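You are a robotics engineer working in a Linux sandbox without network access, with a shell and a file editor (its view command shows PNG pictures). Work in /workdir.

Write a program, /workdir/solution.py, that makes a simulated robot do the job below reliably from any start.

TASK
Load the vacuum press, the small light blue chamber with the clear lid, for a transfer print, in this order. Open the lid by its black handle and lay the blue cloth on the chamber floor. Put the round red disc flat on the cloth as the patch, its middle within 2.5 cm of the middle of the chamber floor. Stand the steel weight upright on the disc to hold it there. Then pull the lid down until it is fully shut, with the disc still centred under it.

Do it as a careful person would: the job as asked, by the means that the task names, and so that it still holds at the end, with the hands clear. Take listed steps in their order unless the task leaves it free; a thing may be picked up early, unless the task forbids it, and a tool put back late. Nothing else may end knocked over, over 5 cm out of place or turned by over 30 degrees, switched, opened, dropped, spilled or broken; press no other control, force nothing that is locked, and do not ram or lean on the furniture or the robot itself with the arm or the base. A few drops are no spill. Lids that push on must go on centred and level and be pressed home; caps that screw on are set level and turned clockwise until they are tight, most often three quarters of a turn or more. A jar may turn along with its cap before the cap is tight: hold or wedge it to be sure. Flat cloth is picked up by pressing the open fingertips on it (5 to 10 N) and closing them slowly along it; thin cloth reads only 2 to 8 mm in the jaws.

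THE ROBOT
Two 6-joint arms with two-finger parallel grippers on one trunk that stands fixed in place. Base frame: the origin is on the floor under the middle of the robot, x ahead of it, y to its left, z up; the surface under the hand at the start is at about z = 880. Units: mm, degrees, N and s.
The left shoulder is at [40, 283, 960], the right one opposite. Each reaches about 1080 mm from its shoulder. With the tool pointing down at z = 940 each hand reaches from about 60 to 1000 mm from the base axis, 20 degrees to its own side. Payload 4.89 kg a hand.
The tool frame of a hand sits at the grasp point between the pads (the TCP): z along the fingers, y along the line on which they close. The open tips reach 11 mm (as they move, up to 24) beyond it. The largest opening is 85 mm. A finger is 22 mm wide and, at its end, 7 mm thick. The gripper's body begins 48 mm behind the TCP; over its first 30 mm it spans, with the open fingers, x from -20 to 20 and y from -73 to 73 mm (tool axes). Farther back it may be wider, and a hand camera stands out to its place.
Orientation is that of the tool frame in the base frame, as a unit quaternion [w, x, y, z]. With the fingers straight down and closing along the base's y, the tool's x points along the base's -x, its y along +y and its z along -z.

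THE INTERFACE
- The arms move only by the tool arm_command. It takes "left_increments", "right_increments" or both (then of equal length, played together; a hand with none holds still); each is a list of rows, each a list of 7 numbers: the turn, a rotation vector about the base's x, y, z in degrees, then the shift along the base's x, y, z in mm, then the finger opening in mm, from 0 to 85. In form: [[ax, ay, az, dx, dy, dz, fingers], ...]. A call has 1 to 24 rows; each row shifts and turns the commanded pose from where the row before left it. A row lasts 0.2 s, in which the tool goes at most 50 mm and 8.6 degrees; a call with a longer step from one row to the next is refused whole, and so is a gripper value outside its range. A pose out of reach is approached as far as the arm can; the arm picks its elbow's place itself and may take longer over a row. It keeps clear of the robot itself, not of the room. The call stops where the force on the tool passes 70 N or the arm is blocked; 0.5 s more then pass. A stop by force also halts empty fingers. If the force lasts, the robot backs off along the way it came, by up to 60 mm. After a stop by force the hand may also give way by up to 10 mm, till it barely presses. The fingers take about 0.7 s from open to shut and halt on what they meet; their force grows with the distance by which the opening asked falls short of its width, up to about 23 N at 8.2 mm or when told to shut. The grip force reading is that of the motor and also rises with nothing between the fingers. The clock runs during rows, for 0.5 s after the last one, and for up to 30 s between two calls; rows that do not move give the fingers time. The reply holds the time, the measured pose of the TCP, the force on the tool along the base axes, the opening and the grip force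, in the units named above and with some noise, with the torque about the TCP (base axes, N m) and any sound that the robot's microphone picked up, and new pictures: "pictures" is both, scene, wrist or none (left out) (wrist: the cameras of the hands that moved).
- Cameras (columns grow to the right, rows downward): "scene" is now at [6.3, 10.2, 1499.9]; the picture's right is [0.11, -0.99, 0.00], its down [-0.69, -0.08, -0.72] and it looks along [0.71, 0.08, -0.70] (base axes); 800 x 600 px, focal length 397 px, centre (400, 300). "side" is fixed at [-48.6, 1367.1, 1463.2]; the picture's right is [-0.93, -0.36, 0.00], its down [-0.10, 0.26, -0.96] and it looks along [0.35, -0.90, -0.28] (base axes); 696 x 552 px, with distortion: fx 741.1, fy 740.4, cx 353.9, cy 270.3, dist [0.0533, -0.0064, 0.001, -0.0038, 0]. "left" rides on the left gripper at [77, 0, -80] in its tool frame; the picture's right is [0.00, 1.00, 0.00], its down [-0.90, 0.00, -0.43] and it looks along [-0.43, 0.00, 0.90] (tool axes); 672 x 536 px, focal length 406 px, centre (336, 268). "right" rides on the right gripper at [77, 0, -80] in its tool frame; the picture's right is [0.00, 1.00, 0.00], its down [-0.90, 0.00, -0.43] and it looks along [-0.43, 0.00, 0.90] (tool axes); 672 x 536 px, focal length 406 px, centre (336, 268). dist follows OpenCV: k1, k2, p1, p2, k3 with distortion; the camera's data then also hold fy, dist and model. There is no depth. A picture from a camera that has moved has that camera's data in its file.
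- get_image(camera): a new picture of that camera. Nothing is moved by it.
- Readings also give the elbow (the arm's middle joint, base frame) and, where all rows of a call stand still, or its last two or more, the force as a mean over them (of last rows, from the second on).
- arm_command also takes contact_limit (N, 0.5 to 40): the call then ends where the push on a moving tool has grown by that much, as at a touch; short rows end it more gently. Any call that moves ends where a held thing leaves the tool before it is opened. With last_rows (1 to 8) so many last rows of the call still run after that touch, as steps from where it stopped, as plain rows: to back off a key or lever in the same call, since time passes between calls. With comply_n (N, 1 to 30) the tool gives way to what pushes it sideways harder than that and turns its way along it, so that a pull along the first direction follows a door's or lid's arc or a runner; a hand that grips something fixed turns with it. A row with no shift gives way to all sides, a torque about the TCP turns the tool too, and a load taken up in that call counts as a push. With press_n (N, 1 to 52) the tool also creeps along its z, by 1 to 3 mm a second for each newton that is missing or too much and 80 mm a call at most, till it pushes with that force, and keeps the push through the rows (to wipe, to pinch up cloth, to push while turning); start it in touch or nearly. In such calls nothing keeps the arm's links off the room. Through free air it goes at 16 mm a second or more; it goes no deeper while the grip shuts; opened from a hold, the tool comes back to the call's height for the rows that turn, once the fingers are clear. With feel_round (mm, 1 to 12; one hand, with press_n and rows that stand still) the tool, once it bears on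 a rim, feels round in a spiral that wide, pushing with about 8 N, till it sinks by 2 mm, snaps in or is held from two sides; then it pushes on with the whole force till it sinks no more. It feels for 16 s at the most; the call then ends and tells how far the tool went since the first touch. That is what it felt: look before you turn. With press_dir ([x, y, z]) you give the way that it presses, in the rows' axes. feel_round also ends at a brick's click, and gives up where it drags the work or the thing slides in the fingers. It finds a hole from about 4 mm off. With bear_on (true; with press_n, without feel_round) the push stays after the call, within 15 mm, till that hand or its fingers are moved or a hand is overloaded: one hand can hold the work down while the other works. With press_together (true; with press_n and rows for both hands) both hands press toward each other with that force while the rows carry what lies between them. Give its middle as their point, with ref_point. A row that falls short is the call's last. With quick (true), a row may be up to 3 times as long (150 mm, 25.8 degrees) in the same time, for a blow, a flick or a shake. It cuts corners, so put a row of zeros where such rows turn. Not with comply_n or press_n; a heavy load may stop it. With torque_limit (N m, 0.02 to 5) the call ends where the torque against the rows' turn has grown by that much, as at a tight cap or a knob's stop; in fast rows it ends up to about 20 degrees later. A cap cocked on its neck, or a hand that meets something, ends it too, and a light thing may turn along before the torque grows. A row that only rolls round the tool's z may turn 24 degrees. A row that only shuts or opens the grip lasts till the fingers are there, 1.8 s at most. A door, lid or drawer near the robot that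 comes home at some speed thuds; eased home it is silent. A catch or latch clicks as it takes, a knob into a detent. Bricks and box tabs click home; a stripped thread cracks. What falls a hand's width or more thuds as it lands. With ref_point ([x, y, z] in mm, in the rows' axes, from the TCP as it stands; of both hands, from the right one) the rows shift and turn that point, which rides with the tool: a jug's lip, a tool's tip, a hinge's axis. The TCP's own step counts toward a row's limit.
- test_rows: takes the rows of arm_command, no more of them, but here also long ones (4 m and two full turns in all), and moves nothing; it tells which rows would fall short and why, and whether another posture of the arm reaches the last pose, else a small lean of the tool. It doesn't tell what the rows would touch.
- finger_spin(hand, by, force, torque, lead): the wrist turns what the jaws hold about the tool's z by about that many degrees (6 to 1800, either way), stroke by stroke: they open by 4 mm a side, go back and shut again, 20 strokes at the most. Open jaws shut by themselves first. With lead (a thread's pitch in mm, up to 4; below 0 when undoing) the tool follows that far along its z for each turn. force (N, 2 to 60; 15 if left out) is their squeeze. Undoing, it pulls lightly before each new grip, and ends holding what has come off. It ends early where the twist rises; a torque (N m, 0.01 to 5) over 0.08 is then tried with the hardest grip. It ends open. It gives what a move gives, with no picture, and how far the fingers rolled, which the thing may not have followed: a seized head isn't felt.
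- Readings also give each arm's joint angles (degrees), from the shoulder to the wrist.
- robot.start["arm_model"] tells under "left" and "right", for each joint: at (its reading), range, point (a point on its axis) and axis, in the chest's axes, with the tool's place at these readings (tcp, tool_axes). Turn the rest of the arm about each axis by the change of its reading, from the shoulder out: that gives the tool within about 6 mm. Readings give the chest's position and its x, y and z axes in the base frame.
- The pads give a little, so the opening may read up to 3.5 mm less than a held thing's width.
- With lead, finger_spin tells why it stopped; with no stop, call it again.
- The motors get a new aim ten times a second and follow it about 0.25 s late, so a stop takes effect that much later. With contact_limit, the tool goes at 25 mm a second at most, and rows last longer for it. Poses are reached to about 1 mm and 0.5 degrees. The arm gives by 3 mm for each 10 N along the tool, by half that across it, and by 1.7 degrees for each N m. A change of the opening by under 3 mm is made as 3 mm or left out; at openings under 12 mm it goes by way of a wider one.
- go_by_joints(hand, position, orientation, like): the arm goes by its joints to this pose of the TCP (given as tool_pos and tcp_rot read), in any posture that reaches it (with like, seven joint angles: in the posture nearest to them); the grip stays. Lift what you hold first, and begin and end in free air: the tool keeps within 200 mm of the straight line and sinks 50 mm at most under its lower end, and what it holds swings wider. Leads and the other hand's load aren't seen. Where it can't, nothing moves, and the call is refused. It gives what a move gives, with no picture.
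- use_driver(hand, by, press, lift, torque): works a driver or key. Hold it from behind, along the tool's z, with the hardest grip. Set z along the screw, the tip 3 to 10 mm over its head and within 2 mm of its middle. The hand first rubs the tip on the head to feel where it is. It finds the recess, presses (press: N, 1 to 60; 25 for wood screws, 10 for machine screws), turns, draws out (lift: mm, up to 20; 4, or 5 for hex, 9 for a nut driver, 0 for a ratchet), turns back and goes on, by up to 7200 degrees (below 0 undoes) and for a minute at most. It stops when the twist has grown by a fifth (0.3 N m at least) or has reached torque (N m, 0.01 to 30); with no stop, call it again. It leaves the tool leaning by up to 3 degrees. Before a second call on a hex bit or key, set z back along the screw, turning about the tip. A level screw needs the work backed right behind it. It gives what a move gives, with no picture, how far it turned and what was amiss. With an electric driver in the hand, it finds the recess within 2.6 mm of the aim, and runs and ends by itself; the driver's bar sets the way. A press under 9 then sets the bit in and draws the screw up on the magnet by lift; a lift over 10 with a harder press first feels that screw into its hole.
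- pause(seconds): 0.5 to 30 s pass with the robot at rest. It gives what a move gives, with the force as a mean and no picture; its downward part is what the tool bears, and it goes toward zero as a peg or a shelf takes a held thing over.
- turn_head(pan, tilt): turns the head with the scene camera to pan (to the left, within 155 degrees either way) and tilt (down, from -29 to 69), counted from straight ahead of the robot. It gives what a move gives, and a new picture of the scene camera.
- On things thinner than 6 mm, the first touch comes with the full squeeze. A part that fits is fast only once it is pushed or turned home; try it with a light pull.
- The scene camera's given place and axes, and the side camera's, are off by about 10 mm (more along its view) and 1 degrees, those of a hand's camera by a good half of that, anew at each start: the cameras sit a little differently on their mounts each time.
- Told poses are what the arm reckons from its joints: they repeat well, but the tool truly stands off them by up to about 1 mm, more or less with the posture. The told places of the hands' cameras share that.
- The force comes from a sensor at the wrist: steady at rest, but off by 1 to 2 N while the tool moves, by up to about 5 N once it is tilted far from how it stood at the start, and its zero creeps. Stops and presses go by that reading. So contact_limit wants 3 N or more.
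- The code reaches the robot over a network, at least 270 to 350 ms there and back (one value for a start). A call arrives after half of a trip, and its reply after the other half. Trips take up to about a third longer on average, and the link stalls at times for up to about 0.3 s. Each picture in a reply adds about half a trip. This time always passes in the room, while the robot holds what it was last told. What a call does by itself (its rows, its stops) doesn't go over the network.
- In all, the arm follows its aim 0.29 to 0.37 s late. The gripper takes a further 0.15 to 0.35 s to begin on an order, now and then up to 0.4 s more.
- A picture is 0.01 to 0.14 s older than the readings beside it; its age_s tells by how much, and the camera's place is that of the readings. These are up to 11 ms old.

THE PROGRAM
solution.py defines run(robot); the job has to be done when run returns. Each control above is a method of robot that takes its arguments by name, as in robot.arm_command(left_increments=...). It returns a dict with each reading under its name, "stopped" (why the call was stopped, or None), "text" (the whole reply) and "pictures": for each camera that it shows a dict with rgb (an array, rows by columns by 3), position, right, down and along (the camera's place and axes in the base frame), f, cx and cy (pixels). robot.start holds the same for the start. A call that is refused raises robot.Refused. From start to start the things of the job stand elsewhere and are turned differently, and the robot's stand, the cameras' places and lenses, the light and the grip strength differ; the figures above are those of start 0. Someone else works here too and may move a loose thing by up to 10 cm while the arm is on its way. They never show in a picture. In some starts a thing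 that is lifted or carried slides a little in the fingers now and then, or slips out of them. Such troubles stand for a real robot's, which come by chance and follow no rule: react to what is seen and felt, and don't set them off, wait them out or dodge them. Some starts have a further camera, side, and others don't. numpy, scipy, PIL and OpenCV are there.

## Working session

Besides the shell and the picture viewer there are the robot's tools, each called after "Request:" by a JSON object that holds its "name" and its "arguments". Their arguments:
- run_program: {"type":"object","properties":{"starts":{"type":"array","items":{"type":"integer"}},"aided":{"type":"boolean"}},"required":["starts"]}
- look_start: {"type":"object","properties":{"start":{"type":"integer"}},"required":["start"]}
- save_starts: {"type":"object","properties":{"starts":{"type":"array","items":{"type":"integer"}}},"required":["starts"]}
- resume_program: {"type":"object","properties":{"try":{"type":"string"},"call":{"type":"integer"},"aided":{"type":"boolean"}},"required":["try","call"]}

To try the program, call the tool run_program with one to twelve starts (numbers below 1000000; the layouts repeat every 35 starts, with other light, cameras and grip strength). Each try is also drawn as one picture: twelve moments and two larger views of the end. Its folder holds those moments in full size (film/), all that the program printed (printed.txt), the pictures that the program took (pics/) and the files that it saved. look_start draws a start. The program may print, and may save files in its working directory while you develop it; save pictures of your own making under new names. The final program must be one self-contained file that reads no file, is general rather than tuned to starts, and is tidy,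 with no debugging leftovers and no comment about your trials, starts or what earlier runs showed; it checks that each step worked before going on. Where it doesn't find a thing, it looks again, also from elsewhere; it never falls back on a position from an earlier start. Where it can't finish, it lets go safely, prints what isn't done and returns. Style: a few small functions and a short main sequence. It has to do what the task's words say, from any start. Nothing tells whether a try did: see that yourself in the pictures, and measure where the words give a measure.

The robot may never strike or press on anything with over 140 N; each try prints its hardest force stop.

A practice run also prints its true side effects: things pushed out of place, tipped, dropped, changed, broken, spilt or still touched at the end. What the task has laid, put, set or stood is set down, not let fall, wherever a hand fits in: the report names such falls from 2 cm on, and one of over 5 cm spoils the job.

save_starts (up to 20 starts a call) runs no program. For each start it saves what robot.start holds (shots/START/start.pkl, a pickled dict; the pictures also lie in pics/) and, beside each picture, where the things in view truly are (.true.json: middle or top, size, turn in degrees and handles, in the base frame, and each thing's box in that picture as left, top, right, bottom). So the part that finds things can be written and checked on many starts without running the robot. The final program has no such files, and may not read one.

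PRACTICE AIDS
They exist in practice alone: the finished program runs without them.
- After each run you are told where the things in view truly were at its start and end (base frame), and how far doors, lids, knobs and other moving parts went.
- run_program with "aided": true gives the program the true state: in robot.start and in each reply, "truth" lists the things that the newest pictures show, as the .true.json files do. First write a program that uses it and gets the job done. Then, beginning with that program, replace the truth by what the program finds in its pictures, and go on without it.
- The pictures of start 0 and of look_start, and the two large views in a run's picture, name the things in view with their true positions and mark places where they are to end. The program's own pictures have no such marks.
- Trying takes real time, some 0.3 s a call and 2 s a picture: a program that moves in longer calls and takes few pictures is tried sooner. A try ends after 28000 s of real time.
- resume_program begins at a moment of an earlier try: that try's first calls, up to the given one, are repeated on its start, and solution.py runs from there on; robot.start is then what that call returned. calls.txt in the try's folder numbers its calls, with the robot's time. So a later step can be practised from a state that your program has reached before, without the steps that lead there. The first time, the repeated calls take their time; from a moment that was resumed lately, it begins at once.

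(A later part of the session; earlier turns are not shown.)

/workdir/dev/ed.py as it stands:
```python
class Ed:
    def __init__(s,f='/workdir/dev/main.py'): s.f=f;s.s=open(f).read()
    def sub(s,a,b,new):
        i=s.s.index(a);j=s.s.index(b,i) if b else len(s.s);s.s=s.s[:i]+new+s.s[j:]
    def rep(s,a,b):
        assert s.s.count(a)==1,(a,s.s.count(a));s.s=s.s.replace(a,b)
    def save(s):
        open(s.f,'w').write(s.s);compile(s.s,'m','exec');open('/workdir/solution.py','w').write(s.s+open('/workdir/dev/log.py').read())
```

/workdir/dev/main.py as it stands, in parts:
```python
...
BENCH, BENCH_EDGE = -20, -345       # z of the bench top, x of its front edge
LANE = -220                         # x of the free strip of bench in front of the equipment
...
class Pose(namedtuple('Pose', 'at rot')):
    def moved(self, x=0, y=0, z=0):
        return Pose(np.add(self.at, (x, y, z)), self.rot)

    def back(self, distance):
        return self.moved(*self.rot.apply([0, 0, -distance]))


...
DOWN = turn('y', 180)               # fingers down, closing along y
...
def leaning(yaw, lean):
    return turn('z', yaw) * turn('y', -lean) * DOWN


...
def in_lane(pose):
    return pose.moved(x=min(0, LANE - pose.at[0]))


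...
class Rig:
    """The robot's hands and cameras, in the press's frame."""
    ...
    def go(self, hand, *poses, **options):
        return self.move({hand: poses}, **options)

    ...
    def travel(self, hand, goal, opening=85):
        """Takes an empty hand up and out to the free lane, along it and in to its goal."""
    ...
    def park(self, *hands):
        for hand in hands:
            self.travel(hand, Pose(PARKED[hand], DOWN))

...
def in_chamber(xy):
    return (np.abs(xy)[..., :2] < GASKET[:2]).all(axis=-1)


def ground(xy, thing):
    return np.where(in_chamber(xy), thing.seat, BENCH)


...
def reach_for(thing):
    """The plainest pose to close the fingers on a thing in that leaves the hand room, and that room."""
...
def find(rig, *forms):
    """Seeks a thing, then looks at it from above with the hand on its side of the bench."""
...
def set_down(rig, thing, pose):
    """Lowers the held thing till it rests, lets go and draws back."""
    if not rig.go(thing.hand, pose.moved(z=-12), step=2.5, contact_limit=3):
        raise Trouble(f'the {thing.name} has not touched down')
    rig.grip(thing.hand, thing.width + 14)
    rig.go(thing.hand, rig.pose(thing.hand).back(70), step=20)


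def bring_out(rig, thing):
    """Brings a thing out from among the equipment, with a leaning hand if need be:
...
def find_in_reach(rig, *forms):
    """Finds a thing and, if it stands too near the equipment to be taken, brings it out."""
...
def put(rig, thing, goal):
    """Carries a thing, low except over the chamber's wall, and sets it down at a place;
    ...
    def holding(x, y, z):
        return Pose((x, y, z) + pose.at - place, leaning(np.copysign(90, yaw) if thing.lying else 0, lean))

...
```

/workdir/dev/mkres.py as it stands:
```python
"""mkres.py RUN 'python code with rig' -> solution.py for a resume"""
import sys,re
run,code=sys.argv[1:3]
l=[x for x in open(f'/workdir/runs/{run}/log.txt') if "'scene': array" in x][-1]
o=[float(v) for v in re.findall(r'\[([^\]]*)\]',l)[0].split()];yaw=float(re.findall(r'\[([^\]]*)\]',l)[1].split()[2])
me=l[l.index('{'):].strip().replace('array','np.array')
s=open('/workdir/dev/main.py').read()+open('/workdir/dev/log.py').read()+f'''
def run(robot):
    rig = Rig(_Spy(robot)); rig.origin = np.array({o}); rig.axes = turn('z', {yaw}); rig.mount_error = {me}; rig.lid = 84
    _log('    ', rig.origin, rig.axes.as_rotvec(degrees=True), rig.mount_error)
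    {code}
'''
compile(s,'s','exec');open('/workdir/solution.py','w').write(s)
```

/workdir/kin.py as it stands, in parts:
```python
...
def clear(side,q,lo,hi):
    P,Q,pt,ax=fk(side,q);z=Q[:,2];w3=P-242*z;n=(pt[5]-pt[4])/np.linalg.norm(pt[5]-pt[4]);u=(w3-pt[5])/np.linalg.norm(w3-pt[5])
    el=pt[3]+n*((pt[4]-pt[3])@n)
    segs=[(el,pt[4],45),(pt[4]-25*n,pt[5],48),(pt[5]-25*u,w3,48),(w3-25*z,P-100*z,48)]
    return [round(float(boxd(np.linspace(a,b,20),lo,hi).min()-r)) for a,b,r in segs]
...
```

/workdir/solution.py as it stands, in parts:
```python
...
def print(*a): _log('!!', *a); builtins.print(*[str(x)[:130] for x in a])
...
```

```bash
cd /workdir; cut -c1-220 runs/036_start108/log.txt
```

```text
     [619.5 207.5 900. ] [ 0.   0.  -0.3] {'right': array([-4.8, -1. ,  8. ]), 'scene': array([-15.5, -22.9,  -6.4]), 'left': array([-3.5,  2.3, -2.7])}
== clear_hands
  #1 t171 r n1 [-0.3  1.1 58.8] F[ 0.4  0.2 -0.7] w49.5/32.7 J[39 53 39 92 90 39]   
  #2 t175 r n17 [-220.     0.4  169.5] F[ 0.2  0.  -1.7] w49.5/32.5 J[51 30 62 92 90 51]   
  #3 t180 r n18 [-220.2    0.7   79.6] F[ 0.2  0.2 -0.3] w49.5/32.8 J[ 51  32  73 104  90  51] conta=3  
  #4 t184 r n18 [-220.3    0.6    1.7] F[0.6 0.4 0.8] w49.5/32.9 J[ 51  36  79 114  90  51] conta=3 TOUCH 
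  #5 t186 r n1 [-220.4    0.5    1.7] F[0.4 0.3 0.5] w70.5/0.1 J[ 51  36  79 114  90  51]   
  #6 t191 r n19 [-230.6 -400.7  400.1] F[ 0.6  0.2 -0.6] w85.2/0.0 J[ 15 -11  76  65  90  16]   
== lay_disc
  #8 img scene lid 84.4 C[28.5 -9.4  5. ] [[-74, -89, 5], [-57, 89, 7], [69, 81, 3], [58, -87, 37]] top39.0 o0.71 F[-1.5 -0.5  0. ] D[-222.5    0.3  -16. ] t0 W[-104.3  161.     8. ] t0
     see ('disc', False, array([-224.,    2.,  -20.]), 0) {'d': 0.86}
  #9 t197 l n13 [-189.8    2.6  159.8] F[ 0.1  0.3 -0.3] w85.2/0.1 J[ 11 -11 112 101  90  11]   
  #10 img left 
     see ('disc', False, array([-223.,    1.,  -20.]), 0) {'d': 0.84}
  #11 img left 
     shows_grooves True 
     reach [-223.     1.     2.2] [0. 0.] 56
  #12 t200 l n5 [-222.5    1.1  121.5] F[0.2 0.5 0.3] w85.2/0.1 J[ 12 -14 120 106  90  12]   
  #13 t201 l n3 [-223.6    0.5   24.3] F[0.4 0.4 0.3] w72.5/0.0 J[ 12  -7 131 123  90  12]   
  #14 img left 
     see ('disc', False, array([-223.,    1.,  -20.]), 0) {'d': 0.88}
  #15 t204 l n5 [-222.4    1.6    2.1] F[ 0.2  0.6 -0.2] w72.5/0.1 J[ 12  -5 133 128  90  12] conta=6  
  #16 t206 l n1 [-222.3    1.6    2.3] F[ 0.2  0.3 -0.2] w49.5/32.7 J[ 12  -5 133 128  90  12]   
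  #17 t210 l n13 [ 0.1 -0.4 58. ] F[ 0.2  0.  -0.4] w49.5/32.6 J[  8  18  97 114  90   8]   
  #18 t214 l n19 [ 0.1 -0.5 23.4] F[0.  0.5 1.1] w49.5/32.9 J[  8  20 100 120  90   8] conta=3 TOUCH 
  #19 t216 l n1 [ 0.1 -0.6 23.4] F[0.3 0.6 0.2] w64.5/0.0 J[  8  20 100 120  90   8]   
  #20 t218 l n4 [-0.6 -0.4 93.1] F[ 0.6  0.5 -0.9] w64.5/0.1 J[  8  16  94 110  90   8]   
  #21 t222 l n16 [-14.6   0.  180.2] F[-0.2  0.2 -0.7] w85.2/0.1 J[ 8 11 87 98 90  7]   
  #22 img left D[-0.5  0.5  5. ] t0
     see ('disc', False, array([0., 0., 1.]), 0) {'d': 0.87}
     shows_grooves True 
== clear_hands
  #23 t227 l n17 [-230.4  219.9  399.6] F[ 0.2  0.3 -0.4] w85.2/0.2 J[-25 -20  82  62  90 -26]   
```

```bash
cd /workdir; python dev/mkres.py 034_start108 'rig.opening["right"] = 0
    if rig.grip("right", 0) > 5: rig.go("right", Pose((0, 0, 105), DOWN)); rig.grip("right", 70)
    clear_hands(rig); attempt(rig, lay_disc, 3); clear_hands(rig)'
```

```text
(no output)
```

Request:
{"name": "resume_program", "arguments": {"try": "033_start108", "call": 62, "aided": true}}

```text
start 108: the program ran to its end; ended at 211 s after 20 calls; force stops 0; side effects: none; picture: runs/037_start108/film.png
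truly, at the start (base frame, mm): vacuum chamber lid middle [616.0, 207.0, 975.0], turned to -0.0 degrees (shut 0.0, open 100.0); lens cloth middle [387.0, 212.0, 881.0], its own corners [[494.0, 115.0, 884.0], [486.0, 313.0, 881.0], [287.0, 305.0, 881.0], [296.0, 109.0, 882.0]], 100% lying open; vacuum chamber floor top [618.0, 207.0, 900.0], turned -90.0 degrees; metal disc middle [313.0, -5.0, 884.0], turned 79.0 degrees; test weight middle [516.0, 369.0, 908.0], turned 126.0 degrees; vent valve middle [618.0, 20.0, 1072.0], turned to 0.0 degrees (shut 0.0, open 90.0); vacuum pump switch middle [487.0, 20.0, 925.0], turned to 0.0 degrees (shut 0.0, open 90.0); curing oven door middle [511.0, -320.0, 1032.0], turned to 0.0 degrees (shut 0.0, open 115.0)
truly, at the end (base frame, mm): vacuum chamber lid middle [713.0, 207.0, 1096.0], turned to 84.4 degrees (shut 0.0, open 100.0); lens cloth middle [648.0, 198.0, 905.0], its own corners [[545.0, 119.0, 905.0], [563.0, 297.0, 907.0], [689.0, 288.0, 903.0], [677.0, 120.0, 937.0]], 71% lying open; vacuum chamber floor top [618.0, 207.0, 900.0], turned -90.0 degrees; metal disc middle [620.0, 207.0, 905.0], turned 81.0 degrees; test weight middle [516.0, 369.0, 908.0], turned 126.0 degrees; curing oven door middle [511.0, -320.0, 1032.0], turned to 0.0 degrees (shut 0.0, open 115.0); vent valve middle [618.0, 20.0, 1072.0], turned to 0.0 degrees (shut 0.0, open 90.0); torque arm middle [568.0, 649.0, 986.0], turned to -0.0 degrees (shut 0.0, open 25.0); oven temperature dial middle [487.0, -520.0, 1050.0], turned to 0.0 degrees (shut 0.0, open 120.0); vacuum pump switch middle [487.0, 20.0, 925.0], turned to 0.0 degrees (shut 0.0, open 90.0)
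truly, parts that move: vacuum chamber lid turns from 0 (shut) to 100 (open) degrees: -0 at the start, -0 to 84.4 on the way, 84.4 at the end; vent valve turns from 0 (shut) to 90 (open) degrees: 0 at the start, 0 to 0 on the way, 0 at the end; vacuum pump switch turns from 0 (shut) to 90 (open) degrees: 0 at the start, 0 to 0 on the way, 0 at the end; curing oven door turns from 0 (shut) to 115 (open) degrees: 0 at the start, 0 to 0 on the way, 0 at the end; torque arm turns from 0 (shut) to 25 (open) degrees: -0 at the start, -0 to -0 on the way, -0 at the end; oven temperature dial turns from 0 (shut) to 120 (open) degrees: 0 at the start, 0 to 0 on the way, 0 at the end
```

```bash
cd /workdir; cut -c1-220 runs/037_start108/log.txt
```

```text
     [619.5 207.5 900. ] [ 0.   0.  -0.3] {'right': array([-4.8, -1. ,  8. ]), 'scene': array([-15.5, -22.9,  -6.4]), 'left': array([-3.5,  2.3, -2.7])}
  #1 t169 r n1 [-182.5    0.2   86.8] F[ 0.1  0.1 -0.3] w0.0/25.0 J[ 48  34  68 102  90  49]   
== clear_hands
  #2 t170 r n1 [-182.5    0.2   86.7] F[ 0.5  0.3 -0.2] w0.0/25.0 J[ 48  34  68 102  90  49]   
  #3 t175 r n17 [-230.5 -399.1  399.4] F[ 0.3  1.  -0.9] w84.8/0.1 J[ 16 -11  76  65  90  16]   
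== lay_disc
  #5 img scene lid 84.4 C[28.5 -9.4  5. ] [[-74, -89, 5], [-57, 89, 7], [69, 81, 3], [58, -87, 37]] top39.0 o0.71 F[-1.5 -0.5  0. ] D[-225.5   -9.7  -16. ] t0 W[-104.3  161.     8. ] t0
     see ('disc', False, array([-228.,   -8.,  -20.]), 0) {'d': 0.85}
  #6 t181 l n13 [-193.8   -7.7  159.5] F[-0.4  0.6 -0.2] w85.2/0.0 J[ 13 -11 112 101  90  12]   
  #7 img left 
     see ('disc', False, array([-227.,   -9.,  -20.]), 0) {'d': 0.85}
  #8 img left 
     shows_grooves True 
     reach [-227.    -9.     2.2] [0. 0.] 60
  #9 t184 l n5 [-226.9   -9.4  121.3] F[0.  0.2 0.1] w85.2/0.0 J[ 14 -14 120 106  90  14]   
  #10 t185 l n3 [-226.9   -9.    24.5] F[0.1 0.5 0.4] w72.5/0.0 J[ 14  -7 130 123  90  14]   
  #11 img left 
     see ('disc', False, array([-226.,   -9.,  -20.]), 0) {'d': 0.89}
  #12 t188 l n5 [-226.1   -9.1    2.3] F[ 0.4 -0.1 -0.2] w72.5/0.1 J[ 14  -5 132 128  90  14] conta=6  
  #13 t190 l n1 [-226.    -9.1    2.4] F[0.  0.2 0.6] w49.2/32.5 J[ 14  -5 132 128  90  14]   
  #14 t194 l n13 [ 0.7 -0.5 57.2] F[ 0.4  0.8 -0.7] w49.2/32.5 J[  8  18  97 114  90   8]   
  #15 t198 l n19 [ 0.9 -0.5 23.5] F[-0.5  0.1  0.5] w49.2/32.4 J[  8  20 100 120  90   8] conta=3 TOUCH 
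  #16 t200 l n1 [ 0.8 -0.5 23.5] F[-0.3  0.4 -0.3] w64.5/0.1 J[  8  20 100 120  90   8]   
  #17 t201 l n4 [ 0.3 -0.6 93.6] F[ 0.1  0.3 -0.9] w64.5/0.0 J[  8  16  94 110  90   8]   
  #18 t206 l n16 [-14.6   0.7 179.3] F[-0.4  0.9 -0.1] w85.2/0.0 J[ 8 11 87 98 90  8]   
  #19 img left D[ 0.5 -0.5  5. ] t0
     see ('disc', False, array([ 1., -1.,  1.]), 0) {'d': 0.86}
     shows_grooves True 
== clear_hands
  #20 t211 l n17 [-229.8  219.2  400.1] F[ 0.   0.1 -0.6] w85.2/0.1 J[-25 -20  82  62  90 -26]   
```

```bash
cd /workdir; python dev/mkres.py 034_start108 'rig.opening["right"] = 0; clear_hands(rig); attempt(rig, lay_disc, 5)
    d = find(rig, DISC); pose, _ = take(rig, d); rig.go("left", pose.moved(z=82)); rig.grip("left", 70)
    clear_hands(rig); attempt(rig, lay_disc, 3); clear_hands(rig)'
```

```text
(no output)
```

Request:
{"name": "resume_program", "arguments": {"try": "033_start108", "call": 62, "aided": true}}

```text
start 108: the program ran to its end; ended at 290 s after 50 calls; force stops 0; side effects: disc raw was dropped, not set down; metal disc was let fall 8 cm into its place; picture: runs/038_start108/film.png
truly, at the start (base frame, mm): vacuum chamber lid middle [616.0, 207.0, 975.0], turned to -0.0 degrees (shut 0.0, open 100.0); lens cloth middle [387.0, 212.0, 881.0], its own corners [[494.0, 115.0, 884.0], [486.0, 313.0, 881.0], [287.0, 305.0, 881.0], [296.0, 109.0, 882.0]], 100% lying open; vacuum chamber floor top [618.0, 207.0, 900.0], turned -90.0 degrees; metal disc middle [313.0, -5.0, 884.0], turned 79.0 degrees; test weight middle [516.0, 369.0, 908.0], turned 126.0 degrees; vent valve middle [618.0, 20.0, 1072.0], turned to 0.0 degrees (shut 0.0, open 90.0); vacuum pump switch middle [487.0, 20.0, 925.0], turned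 to 0.0 degrees (shut 0.0, open 90.0); curing oven door middle [511.0, -320.0, 1032.0], turned to 0.0 degrees (shut 0.0, open 115.0)
truly, at the end (base frame, mm): vacuum chamber lid middle [713.0, 207.0, 1096.0], turned to 84.4 degrees (shut 0.0, open 100.0); lens cloth middle [648.0, 198.0, 905.0], its own corners [[545.0, 119.0, 905.0], [563.0, 297.0, 907.0], [689.0, 288.0, 903.0], [677.0, 120.0, 937.0]], 71% lying open; vacuum chamber floor top [618.0, 207.0, 900.0], turned -90.0 degrees; metal disc middle [620.0, 208.0, 905.0], turned 41.0 degrees; test weight middle [516.0, 369.0, 908.0], turned 126.0 degrees; curing oven door middle [511.0, -320.0, 1032.0], turned to 0.0 degrees (shut 0.0, open 115.0); vent valve middle [618.0, 20.0, 1072.0], turned to 0.0 degrees (shut 0.0, open 90.0); torque arm middle [568.0, 649.0, 986.0], turned to -0.0 degrees (shut 0.0, open 25.0); oven temperature dial middle [487.0, -520.0, 1050.0], turned to 0.0 degrees (shut 0.0, open 120.0); vacuum pump switch middle [487.0, 20.0, 925.0], turned to 0.0 degrees (shut 0.0, open 90.0)
truly, parts that move: vacuum chamber lid turns from 0 (shut) to 100 (open) degrees: -0 at the start, -0 to 84.4 on the way, 84.4 at the end; vent valve turns from 0 (shut) to 90 (open) degrees: 0 at the start, 0 to 0 on the way, 0 at the end; vacuum pump switch turns from 0 (shut) to 90 (open) degrees: 0 at the start, 0 to 0 on the way, 0 at the end; curing oven door turns from 0 (shut) to 115 (open) degrees: 0 at the start, 0 to 0 on the way, 0 at the end; torque arm turns from 0 (shut) to 25 (open) degrees: -0 at the start, -0 to -0 on the way, -0 at the end; oven temperature dial turns from 0 (shut) to 120 (open) degrees: 0 at the start, 0 to 0 on the way, 0 at the end
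```

```bash
cd /workdir; cut -c1-200 runs/038_start108/log.txt | tail -38
```

```text
  #23 t226 l n17 [-230.3  220.1  400.4] F[-0.1  0.1 -0.9] w85.2/0.0 J[-26 -20  82  62  90 -26]   
  #25 img scene 
     see ('disc', False, array([4., 0., 1.]), 0) {'d': 0.52}
  #26 t233 l n17 [-15.    0.4 179.5] F[-0.2  0.7  0.1] w85.2/0.0 J[ 8 11 87 98 90  8]   
  #27 img left 
     see ('disc', False, array([0., 0., 1.]), 0) {'d': 0.87}
     reach [-0.   0.  23.2] [0. 0.] 18
  #28 t238 l n15 [  0.   -0.6 142.7] F[-0.5 -0.3  0. ] w85.2/0.0 J[  8  14  89 103  90   8]   
  #29 t239 l n3 [-0.6  0.1 44.9] F[0.5 1.  0.6] w72.5/0.0 J[  8  18  99 117  90   8]   
  #30 t241 l n5 [ 0.2  0.  23.2] F[-0.2  0.1  0.1] w72.5/0.0 J[  8  20 100 120  90   8] conta=6  
  #31 t244 l n1 [ 0.2 -0.1 23.5] F[-0.1 -0.1  0.5] w49.2/33.0 J[  8  20 100 120  90   8]   
  #32 t245 l n3 [  0.   -0.1 105.3] F[ 0.6  0.5 -1. ] w49.2/32.5 J[  8  15  93 108  90   8]   
  #33 t247 l n1 [  0.   -0.1 105.2] F[ 0.9  0.6 -0.5] w70.5/0.0 J[  8  15  93 108  90   8]   
== clear_hands
  #34 t252 l n19 [-230.4  220.7  400.1] F[ 0.1 -0.2 -0.5] w85.2/0.1 J[-25 -20  82  62  90 -26]   
== lay_disc
  #36 img scene D[1.5 5.5 5. ] t0
     see ('disc', False, array([4., 6., 1.]), 0) {'d': 0.52}
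  #37 t258 l n17 [-14.    0.2 179.6] F[-0.2  0.1 -0.2] w85.2/0.0 J[ 8 11 87 98 90  8]   
  #38 img left 
     see ('disc', False, array([1., 6., 1.]), 0) {'d': 0.87}
  #39 img left 
     shows_grooves True 
     reach [ 1.   6.  23.2] [45.  0.] 20
  #40 t265 l n21 [  0.6   5.4 142.8] F[0.5 0.3 0.3] w85.2/0.1 J[  7  14  89 103  90  52]   
  #41 t266 l n3 [ 1.1  6.5 45. ] F[0.6 0.3 0.2] w72.5/0.0 J[  7  18  99 117  90  52]   
  #42 t268 l n5 [ 1.   5.6 23.4] F[0.8 0.4 0.4] w72.5/0.0 J[  7  20 100 120  90  52] conta=6  
  #43 t270 l n1 [ 1.1  5.6 23.8] F[0.7 0.7 0.5] w50.0/32.1 J[  7  20 100 120  90  52]   
  #44 t274 l n12 [-0.3 -0.5 57.9] F[0.6 0.  0.2] w50.0/33.2 J[  8  18  97 115  90   8]   
  #45 t278 l n19 [ 0.6 -0.3 24.7] F[0.3 0.5 1.1] w50.0/32.7 J[  8  20 100 120  90   8] conta=3 TOUCH 
  #46 t279 l n1 [ 0.6 -0.3 24.7] F[0.6 0.1 0.3] w64.5/0.0 J[  8  20 100 120  90   8]   
  #47 t281 l n4 [-0.2 -0.5 94.6] F[ 0.5  0.1 -0.4] w64.5/0.1 J[  8  16  94 110  90   8]   
  #48 t285 l n16 [-14.    0.2 180.1] F[ 0.3  0.  -0.8] w85.2/0.0 J[ 8 11 87 98 90  8]   
  #49 img left D[0.5 0.5 5. ] t0
     see ('disc', False, array([0., 0., 1.]), 0) {'d': 0.86}
     shows_grooves True 
== clear_hands
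  #50 t290 l n17 [-230.3  220.   399.8] F[ 0.6 -0.1 -0.2] w85.2/0.0 J[-25 -20  82  62  90 -26]   
```

```bash
cd /workdir; python dev/mkres.py 034_start108 'rig.opening["left"] = 85
    clear_hands(rig); d = find(rig, DISC)
    if in_chamber(d.at): worked(rig, lambda r: put(r, d, FREE_SPOT))
    clear_hands(rig); attempt(rig, lay_disc, 4); clear_hands(rig)'; tail -20 runs/038_start108/calls.txt | head -6
```

```text
93 243.5 s arm_command
94 245.1 s arm_command
95 246.7 s arm_command
96 251.5 s arm_command
97 252.9 s turn_head
98 253.4 s get_image
```

Request:
{"name": "resume_program", "arguments": {"try": "038_start108", "call": 96, "aided": true}}

```text
start 108: the program ran to its end; ended at 321 s after 31 calls; force stops 0; side effects: disc raw was dropped, not set down; metal disc was let fall 6 cm into its place; picture: runs/039_start108/film.png
truly, at the start (base frame, mm): vacuum chamber lid middle [616.0, 207.0, 975.0], turned to -0.0 degrees (shut 0.0, open 100.0); lens cloth middle [387.0, 212.0, 881.0], its own corners [[494.0, 115.0, 884.0], [486.0, 313.0, 881.0], [287.0, 305.0, 881.0], [296.0, 109.0, 882.0]], 100% lying open; vacuum chamber floor top [618.0, 207.0, 900.0], turned -90.0 degrees; metal disc middle [313.0, -5.0, 884.0], turned 79.0 degrees; test weight middle [516.0, 369.0, 908.0], turned 126.0 degrees; vent valve middle [618.0, 20.0, 1072.0], turned to 0.0 degrees (shut 0.0, open 90.0); vacuum pump switch middle [487.0, 20.0, 925.0], turned to 0.0 degrees (shut 0.0, open 90.0); curing oven door middle [511.0, -320.0, 1032.0], turned to 0.0 degrees (shut 0.0, open 115.0)
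truly, at the end (base frame, mm): vacuum chamber lid middle [713.0, 207.0, 1096.0], turned to 84.4 degrees (shut 0.0, open 100.0); lens cloth middle [646.0, 201.0, 905.0], its own corners [[544.0, 121.0, 902.0], [561.0, 297.0, 905.0], [690.0, 293.0, 903.0], [676.0, 119.0, 933.0]], 71% lying open; vacuum chamber floor top [618.0, 207.0, 900.0], turned -90.0 degrees; metal disc middle [619.0, 208.0, 905.0], turned 80.0 degrees; test weight middle [516.0, 369.0, 908.0], turned 126.0 degrees; curing oven door middle [511.0, -320.0, 1032.0], turned to 0.0 degrees (shut 0.0, open 115.0); vent valve middle [618.0, 20.0, 1072.0], turned to 0.0 degrees (shut 0.0, open 90.0); torque arm middle [568.0, 649.0, 986.0], turned to -0.0 degrees (shut 0.0, open 25.0); oven temperature dial middle [487.0, -520.0, 1050.0], turned to 0.0 degrees (shut 0.0, open 120.0); vacuum pump switch middle [487.0, 20.0, 925.0], turned to 0.0 degrees (shut 0.0, open 90.0)
truly, parts that move: vacuum chamber lid turns from 0 (shut) to 100 (open) degrees: -0 at the start, -0 to 84.4 on the way, 84.4 at the end; vent valve turns from 0 (shut) to 90 (open) degrees: 0 at the start, 0 to 0 on the way, 0 at the end; vacuum pump switch turns from 0 (shut) to 90 (open) degrees: 0 at the start, 0 to 0 on the way, 0 at the end; curing oven door turns from 0 (shut) to 115 (open) degrees: 0 at the start, 0 to 0 on the way, 0 at the end; torque arm turns from 0 (shut) to 25 (open) degrees: -0 at the start, -0 to -0 on the way, -0 at the end; oven temperature dial turns from 0 (shut) to 120 (open) degrees: 0 at the start, 0 to 0 on the way, 0 at the end
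```

```bash
cd /workdir; cut -c1-200 runs/039_start108/log.txt | tail -58
```

```text
     [619.5 207.5 900. ] [ 0.   0.  -0.3] {'right': array([-4.8, -1. ,  8. ]), 'scene': array([-15.5, -22.9,  -6.4]), 'left': array([-3.5,  2.3, -2.7])}
== clear_hands
  #1 t252 r n5 [-229.7 -399.7  400.3] F[-0.1  0.1 -0.5] w85.2/0.0 J[ 15 -11  76  65  90  16]   
  #3 img scene lid 84.4 C[26.5 -6.4  5. ] [[-75, -87, 2], [-59, 89, 5], [70, 86, 3], [57, -88, 33]] top36.0 o0.71 F[-1.5 -0.5  0. ] D[-5.5 -3.5  5. ] t0 W[-104.3  161.     8. ] t0
     see ('disc', False, array([-2., -2.,  1.]), 0) {'d': 0.53}
  #4 t259 l n17 [-14.2   0.  180. ] F[-0.1  0.4 -0.4] w85.2/0.1 J[ 8 11 87 98 90  7]   
  #5 img left 
     see ('disc', False, array([-6., -3.,  1.]), 0) {'d': 0.86}
     reach [-6.  -3.  23.2] [0. 0.] 16
  #6 t264 l n15 [ -6.   -2.7 142.8] F[-0.2  0.3  0.1] w85.2/0.1 J[  8  13  90 103  90   8]   
  #7 t265 l n3 [-5.5 -3.1 44.5] F[0.6 0.3 0.1] w72.5/0.1 J[  8  18 100 117  90   8]   
  #8 t267 l n5 [-6.3 -3.4 23.8] F[0.8 0.2 0.4] w72.5/0.1 J[  8  19 101 120  90   8] conta=6  
  #9 t270 l n1 [-6.3 -3.4 23.9] F[0.5 0.6 0.4] w49.5/33.0 J[  8  19 101 120  90   8]   
  #10 t273 l n12 [-215.   -20.    36.1] F[ 0.8  1.  -0.9] w49.5/32.8 J[ 15  -6 127 122  90  15]   
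  #11 t277 l n19 [-215.   -20.2    2.6] F[ 0.7 -0.4  0.3] w49.5/32.6 J[ 15  -2 130 128  90  15] conta=3 TOUCH 
  #12 t279 l n1 [-215.1  -20.2    2.6] F[ 0.6 -0.5  0.3] w64.5/0.1 J[ 15  -2 130 128  90  15]   
  #13 t281 l n4 [-215.   -19.6   72.3] F[ 0.6  0.3 -0.5] w64.5/0.0 J[ 15  -8 124 115  90  15]   
== clear_hands
  #14 t285 l n14 [-230.   219.9  400.4] F[ 0.4  0.2 -0.1] w85.2/0.0 J[-25 -20  82  62  90 -26]   
== lay_disc
  #16 img scene D[-214.4  -19.6  -16. ] t0
     see ('disc', False, array([-216.,  -20.,  -20.]), 0) {'d': 0.85}
  #17 t290 l n13 [-180.6  -20.1  160.3] F[0.1 0.4 0. ] w85.2/0.0 J[ 14  -8 110 101  90  14]   
  #18 img left 
     see ('disc', False, array([-215.,  -20.,  -20.]), 0) {'d': 0.86}
  #19 img left 
     shows_grooves True 
     reach [-215.   -20.     2.2] [0. 0.] 48
  #20 t294 l n5 [-214.9  -20.2  121.6] F[0.8 0.4 0.3] w85.2/0.1 J[ 15 -11 118 107  90  15]   
  #21 t295 l n3 [-215.4  -19.9   23.8] F[ 0.8  0.5 -0.1] w72.5/0.1 J[ 15  -5 128 124  90  15]   
  #22 img left 
     see ('disc', False, array([-214.,  -20.,  -20.]), 0) {'d': 0.88}
  #23 t298 l n5 [-213.9  -19.5    2.3] F[0.4 0.4 0.5] w72.5/0.0 J[ 15  -2 130 128  90  15] conta=6  
  #24 t300 l n1 [-213.9  -19.4    2.4] F[0.5 0.4 0.2] w49.5/32.7 J[ 15  -2 130 128  90  15]   
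  #25 t304 l n13 [ 0.3 -1.  58.1] F[0.6 0.5 0.1] w49.5/33.1 J[  8  18  97 114  90   8]   
  #26 t308 l n19 [ 0.3  0.1 23.5] F[ 0.3 -0.1  1.1] w49.5/32.9 J[  8  20 100 120  90   7] conta=3 TOUCH 
  #27 t310 l n1 [ 0.3  0.  23.6] F[ 0.5  0.5 -0.2] w64.5/0.0 J[  8  20 100 120  90   7]   
  #28 t311 l n4 [-0.1  0.6 93.5] F[ 0.3  0.8 -0.5] w64.5/0.0 J[  8  16  94 110  90   7]   
  #29 t316 l n16 [-14.2   0.  179.6] F[ 0.   0.2 -0.3] w85.2/0.2 J[ 8 11 87 98 90  8]   
  #30 img left D[-0.5  0.5  5. ] t0
     see ('disc', False, array([0., 0., 1.]), 0) {'d': 0.86}
     shows_grooves True 
== clear_hands
  #31 t321 l n17 [-230.2  219.9  400.3] F[ 0.4  0.1 -0.6] w85.2/0.1 J[-25 -20  82  62  90 -26]   
```

```bash
cd /workdir; cp dev/main_v5.py dev/main.py; cat > dev/t20.py <<'E'
s=open('/workdir/dev/main.py').read()+'''
def run(robot):
    rig = Rig(robot)
    rig.origin = np.array([568., 157, 900])
    out = open('map.txt', 'w')
    for hand, sg in (('left', 1), ('right', -1)):
        rig.park('right', 'left')
        rig.travel(hand, Pose((-220, sg * 300 - 157, 150), DOWN))
        now = rig.pose(hand)
        for yaw, lean in ((0, 0), (0, -10), (0, -20), (90, 0), (-90, 0), (0, 15)):
            print(hand, yaw, lean, file=out)
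            for x in (235, 255, 275, 295, 315):
                line = ''
                for y in (100, 150, 200, 250, 300, 350, 400, 450, 500):
                    tips = Pose(np.array([x - 568, sg * y - 157, -19.]), leaning(yaw, lean))
                    pose = tips.back(21)
                    rows, a = [], now
                    for b in (pose.back(120), pose):
                        rows.append([*np.degrees((b.rot * a.rot.inv()).as_rotvec()), *(b.at - a.at), 85]); a = b
                    r = robot.test_rows(**{hand + '_increments': np.array(rows).tolist()})
                    ok = 'would fall short' not in r['text']
                    line += '.' if ok else 'X'
                    if not ok: last = r
                print(x, line, file=out, flush=True)
    print({k: v for k, v in last.items() if k != 'pictures'}, file=out, flush=True)
    print({k: v for k, v in r.items() if k != 'pictures'}, file=out, flush=True)
'''
open('/workdir/solution.py','w').write(s)
E
python dev/t20.py
```

```text
(no output)
```

Request:
{"name": "run_program", "arguments": {"starts": [107], "aided": true}}

```text
start 107: the program ran to its end; ended at 209 s after 545 calls; force stops 0; side effects: none; picture: runs/040_start107/film.png
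truly, at the start (base frame, mm): vacuum chamber lid middle [566.0, 157.0, 975.0], turned to -0.0 degrees (shut 0.0, open 100.0); lens cloth middle [337.0, 162.0, 881.0], its own corners [[444.0, 65.0, 884.0], [436.0, 263.0, 881.0], [237.0, 255.0, 881.0], [246.0, 59.0, 882.0]], 100% lying open; vacuum chamber floor top [568.0, 157.0, 900.0], turned -90.0 degrees; metal disc middle [359.0, -164.0, 884.0], turned -153.0 degrees; test weight middle [255.0, 368.0, 908.0], turned -174.0 degrees; vent valve middle [568.0, -30.0, 1072.0], turned to 0.0 degrees (shut 0.0, open 90.0); vacuum pump switch middle [437.0, -30.0, 925.0], turned to 0.0 degrees (shut 0.0, open 90.0); curing oven door middle [461.0, -370.0, 1032.0], turned to 0.0 degrees (shut 0.0, open 115.0)
truly, at the end (base frame, mm): vacuum chamber lid middle [566.0, 157.0, 975.0], turned to -0.0 degrees (shut 0.0, open 100.0); lens cloth middle [337.0, 162.0, 881.0], its own corners [[444.0, 65.0, 884.0], [436.0, 263.0, 881.0], [237.0, 255.0, 881.0], [246.0, 59.0, 882.0]], 100% lying open; vacuum chamber floor top [568.0, 157.0, 900.0], turned -90.0 degrees; metal disc middle [359.0, -164.0, 884.0], turned -153.0 degrees; test weight middle [255.0, 368.0, 908.0], turned -174.0 degrees; curing oven door middle [461.0, -370.0, 1032.0], turned to 0.0 degrees (shut 0.0, open 115.0); oven temperature dial middle [437.0, -570.0, 1050.0], turned to 0.0 degrees (shut 0.0, open 120.0); curing oven power switch middle [437.0, -570.0, 950.0], turned to 0.0 degrees (shut 0.0, open 90.0); vacuum pump switch middle [437.0, -30.0, 925.0], turned to 0.0 degrees (shut 0.0, open 90.0); vent valve middle [568.0, -30.0, 1072.0], turned to 0.0 degrees (shut 0.0, open 90.0); parts tray middle [348.0, -674.0, 895.0], turned -90.0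 degrees; torque arm middle [518.0, 599.0, 986.0], turned to -0.0 degrees (shut 0.0, open 25.0); resin drawer middle [450.0, -590.0, 722.0], slid to 0.0 (shut 0.0, open 382.0)
truly, parts that move: vacuum chamber lid turns from 0 (shut) to 100 (open) degrees: -0 at the start, -0 to -0 on the way, -0 at the end; vent valve turns from 0 (shut) to 90 (open) degrees: 0 at the start, 0 to 0 on the way, 0 at the end; vacuum pump switch turns from 0 (shut) to 90 (open) degrees: 0 at the start, 0 to 0 on the way, 0 at the end; curing oven door turns from 0 (shut) to 115 (open) degrees: 0 at the start, 0 to 0 on the way, 0 at the end; oven temperature dial turns from 0 (shut) to 120 (open) degrees: 0 at the start, 0 to 0 on the way, 0 at the end; torque arm turns from 0 (shut) to 25 (open) degrees: -0 at the start, -0 to -0 on the way, -0 at the end; torque checker zero button slides from 0 (shut) to 4 (open) mm: -0 at the start, -0 to -0 on the way, -0 at the end; curing oven power switch turns from 0 (shut) to 90 (open) degrees: 0 at the start, 0 to 0 on the way, 0 at the end
```

```bash
cd /workdir; cp dev/main.py solution.py; f=$(ls -d runs/*_start107 | tail -1); head -72 $f/map.txt | paste - - - - - -; tail -2 $f/map.txt | cut -c1-1200
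```

```text
left 0 0	235 ....XXXXX	255 .....XXX.	275 .........	295 .........	315 .........
left 0 -10	235 .........	255 .........	275 .........	295 .........	315 .........
left 0 -20	235 .........	255 .........	275 .........	295 .........	315 .........
left 90 0	235 ....XXXXX	255 .....XXX.	275 .........	295 .........	315 .........
left -90 0	235 ....XXXXX	255 .....XXX.	275 .........	295 .........	315 .........
left 0 15	235 ....XXXXX	255 ....XXXXX	275 ....XXXXX	295 .....XXXX	315 ......XXX
right 0 0	235 ....XXXXX	255 .....XXX.	275 .........	295 .........	315 .........
right 0 -10	235 .........	255 .........	275 .........	295 .........	315 .........
right 0 -20	235 .........	255 .........	275 .........	295 .........	315 .........
right 90 0	235 .....XXXX	255 .....XXX.	275 .........	295 .........	315 .........
right -90 0	235 .....XXXX	255 .....XXX.	275 .........	295 .........	315 .........
right 0 15	235 ....XXXXX	255 ....XXXXX	275 ....XXXXX	295 .....XXXX	315 ......XXX
{'stopped': None, 'text': "right hand would fall short: row 1, 2 (row 1: the arm would meet the robot's body; short by 87.0 mm and 6.0 degrees; another posture of the arm reaches the last pose)", 'right hand would fall short': "row 1, 2 (row 1: the arm would meet the robot's body; short by 87.0 mm and 6.0 degrees; another posture of the arm reaches the last pose)", 'truth': [{'name': 'vacuum chamber lid', 'centre': [566.0, 157.0, 975.0], 'handles': [[483.0, 157.0, 1018.0]], 'moves': 'turns', 'axis': [0.0, 1.0, 0.0], 'pivot': [681.0, 140.0, 982.0], 'now': -0.0, 'shut_open': [0.0, 100.0]}, {'name': 'lens cloth', 'centre': [337.0, 162.0, 881.0], 'corners': [[237.0, 255.0, 881.0], [246.0, 59.0, 882.0], [444.0, 65.0, 884.0], [436.0, 263.0, 881.0]], 'top_z': 884.0, 'own_corners': [[444.0, 65.0, 884.0], [436.0, 263.0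, 881.0], [237.0, 255.0, 881.0], [246.0, 59.0, 882.0]], 'lies_open': 1.0}, {'name': 'vacuum chamber floor', 'top': [568.0, 157.0, 900.0], 'size': [160.0, 170.0], 'yaw': -90.0}, {'name': 'metal disc', 'centre': [359.0, -164.0, 884.0], 'size': [50.0, 50.0, 8.0], 'yaw': -153.0, 'tilt': 0, 'foot_top_z': [880.0, 888.0]}, {'name': 'test weight', 'centre': [255.0, 368.0, 908.0], 'siz
{'stopped': None, 'text': "right hand would fall short: row 1, 2 (row 1: the arm would meet the robot's body; short by 87.0 mm and 6.0 degrees; another posture of the arm reaches the last pose)", 'right hand would fall short': "row 1, 2 (row 1: the arm would meet the robot's body; short by 87.0 mm and 6.0 degrees; another posture of the arm reaches the last pose)", 'truth': [{'name': 'vacuum chamber lid', 'centre': [566.0, 157.0, 975.0], 'handles': [[483.0, 157.0, 1018.0]], 'moves': 'turns', 'axis': [0.0, 1.0, 0.0], 'pivot': [681.0, 140.0, 982.0], 'now': -0.0, 'shut_open': [0.0, 100.0]}, {'name': 'lens cloth', 'centre': [337.0, 162.0, 881.0], 'corners': [[237.0, 255.0, 881.0], [246.0, 59.0, 882.0], [444.0, 65.0, 884.0], [436.0, 263.0, 881.0]], 'top_z': 884.0, 'own_corners': [[444.0, 65.0, 884.0], [436.0, 263.0, 881.0], [237.0, 255.0, 881.0], [246.0, 59.0, 882.0]], 'lies_open': 1.0}, {'name': 'vacuum chamber floor', 'top': [568.0, 157.0, 900.0], 'size': [160.0, 170.0], 'yaw': -90.0}, {'name': 'metal disc', 'centre': [359.0, -164.0, 884.0], 'size': [50.0, 50.0, 8.0], 'yaw': -153.0, 'tilt': 0, 'foot_top_z': [880.0, 888.0]}, {'name': 'test weight', 'centre': [255.0, 368.0, 908.0], 'siz
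```

```bash
cd /workdir/dev; python - <<'E'
from ed import Ed
e=Ed()
e.rep("""PLAY = 22                           # how much wider than a thing the fingers open for it
""","""PLAY = 22                           # how much wider than a thing the fingers open for it
LIFT = 18                           # how high a thing is carried over what it is to rest on
NEAREST = 280                       # nearer to the robot than this, an upright hand cannot reach the bench
""")
e.sub("def find_in_reach(","def put(",'''def find_in_reach(rig, *forms):
    """Finds a thing and, if it stands too near the robot or the equipment to be taken, moves it clear."""
    thing = find(rig, *forms)
    if rig.origin[0] + thing.at[0] < NEAREST:
        put(rig, thing._replace(leans=[-12]), (LANE, thing.at[1]))
    elif thing.lying or in_chamber(thing.at) or reach_for(thing)[1] >= 20:
        return thing
    else:
        bring_out(rig, thing)
    return find(rig, *forms)


''')
e.sub("    lifted, target = pose.moved(z=35)","    set_down(rig, thing, target)",'''    lifted, target = pose.moved(z=LIFT), holding(*goal[:2], ground(goal, thing))
    ramp = [holding(LANE, 0, BENCH + LIFT), holding(-165, 0, thing.over)]
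    descent = [holding(-58, 0, z) for z in (thing.over, thing.over, thing.seat + LIFT)]
    if in_chamber(place):
        way = [] if in_chamber(goal) else [pose.moved(z=thing.over - place[2]), *reversed(ramp)]
    else:
        way = [in_lane(lifted)] + (ramp + descent if in_chamber(goal) else [])
    rig.go(thing.hand, lifted, *way, target.moved(z=LIFT), step=35)
''')
e.save()
E
cd ..; python dev/mkres.py 034_start108 'clear_hands(rig); d = find(rig, DISC); pose, _ = take(rig, d)
    rig.go(d.hand, pose.moved(z=18), Pose((-220, 0, 20), DOWN), Pose((-165, 0, 110), DOWN), Pose((-58, 0, 110), DOWN)); rig.grip(d.hand, 70)
    clear_hands(rig); attempt(rig, lay_disc, 4); attempt(rig, stand_weight, 6); clear_hands(rig)'; sed -n 48,58p runs/034_start108/calls.txt; grep -n "== lay_disc" -B3 -A3 runs/034_start108/log.txt | cut -c1-150
```

```text
48 137.9 s arm_command
49 143.5 s arm_command
50 143.8 s get_image
51 148.4 s arm_command
52 149.7 s turn_head
53 150.2 s get_image
54 154.0 s arm_command
55 154.4 s get_image
56 155.1 s get_image
57 157.3 s arm_command
58 158.9 s arm_command
69-  #48 t138 l n15 [-15.1   0.4 179.8] F[0.2 0.7 0.1] w85.2/0.2 J[ 8 11 87 98 90  8]   
70-  #49 t144 r n17 [-229.3 -400.   400.5] F[ 0.5  0.9 -0.6] w85.2/0.0 J[ 15 -11  76  65  90  16]   
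71-  #50 img left C[ 30.5 -10.4   6. ] [[-73, -89, 3], [-54, 89, 2], [69, 77, 2], [56, -87, 35]] top44.0 o0.7
72:== lay_disc
73-  #51 t148 l n17 [-230.   219.9  400.3] F[-0.4 -0.3 -0.7] w85.2/0.1 J[-26 -20  82  62  90 -26]   
74-  #53 img scene 
75-     see ('disc', False, array([-308., -216.,  -20.]), 0) {'d': 0.81}
```

Request:
{"name": "resume_program", "arguments": {"try": "034_start108", "call": 51, "aided": true}}

```text
start 108: the program ran to its end; ended at 360 s after 94 calls; force stops 0; side effects: none; picture: runs/041_start108/film.png
truly, at the start (base frame, mm): vacuum chamber lid middle [616.0, 207.0, 975.0], turned to -0.0 degrees (shut 0.0, open 100.0); lens cloth middle [387.0, 212.0, 881.0], its own corners [[494.0, 115.0, 884.0], [486.0, 313.0, 881.0], [287.0, 305.0, 881.0], [296.0, 109.0, 882.0]], 100% lying open; vacuum chamber floor top [618.0, 207.0, 900.0], turned -90.0 degrees; metal disc middle [313.0, -5.0, 884.0], turned 79.0 degrees; test weight middle [516.0, 369.0, 908.0], turned 126.0 degrees; vent valve middle [618.0, 20.0, 1072.0], turned to 0.0 degrees (shut 0.0, open 90.0); vacuum pump switch middle [487.0, 20.0, 925.0], turned to 0.0 degrees (shut 0.0, open 90.0); curing oven door middle [511.0, -320.0, 1032.0], turned to 0.0 degrees (shut 0.0, open 115.0)
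truly, at the end (base frame, mm): vacuum chamber lid middle [712.0, 207.0, 1096.0], turned to 84.1 degrees (shut 0.0, open 100.0); lens cloth middle [649.0, 197.0, 906.0], its own corners [[546.0, 119.0, 903.0], [566.0, 297.0, 902.0], [689.0, 284.0, 902.0], [675.0, 120.0, 935.0]], 70% lying open; vacuum chamber floor top [618.0, 207.0, 900.0], turned -90.0 degrees; metal disc middle [620.0, 208.0, 905.0], turned 81.0 degrees; test weight middle [619.0, 209.0, 937.0], turned 135.0 degrees; curing oven door middle [511.0, -320.0, 1032.0], turned to 0.0 degrees (shut 0.0, open 115.0); vent valve middle [618.0, 20.0, 1072.0], turned to 0.0 degrees (shut 0.0, open 90.0); torque arm middle [568.0, 649.0, 986.0], turned to -0.0 degrees (shut 0.0, open 25.0); oven temperature dial middle [487.0, -520.0, 1050.0], turned to 0.0 degrees (shut 0.0, open 120.0); vacuum pump switch middle [487.0, 20.0, 925.0], turned to 0.0 degrees (shut 0.0, open 90.0)
truly, parts that move: vacuum chamber lid turns from 0 (shut) to 100 (open) degrees: -0 at the start, -0 to 84.1 on the way, 84.1 at the end; vent valve turns from 0 (shut) to 90 (open) degrees: 0 at the start, 0 to 0 on the way, 0 at the end; vacuum pump switch turns from 0 (shut) to 90 (open) degrees: 0 at the start, 0 to 0 on the way, 0 at the end; curing oven door turns from 0 (shut) to 115 (open) degrees: 0 at the start, 0 to 0 on the way, 0 at the end; torque arm turns from 0 (shut) to 25 (open) degrees: -0 at the start, -0 to -0 on the way, -0 at the end; torque checker zero button slides from 0 (shut) to 4 (open) mm: -0 at the start, -0 to -0 on the way, -0 at the end; torque checker power switch turns from 0 (shut) to 90 (open) degrees: -0 at the start, -0 to -0 on the way, -0 at the end; oven temperature dial turns from 0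 (shut) to 120 (open) degrees: 0 at the start, 0 to 0 on the way, 0 at the end
stand_weight: stopped in row 12 (left hand): the held thing left the tool; the commanded pose is now the measured one
stand_weight: stopped in row 8 (left hand): the held thing left the tool; the commanded pose is now the measured one
```

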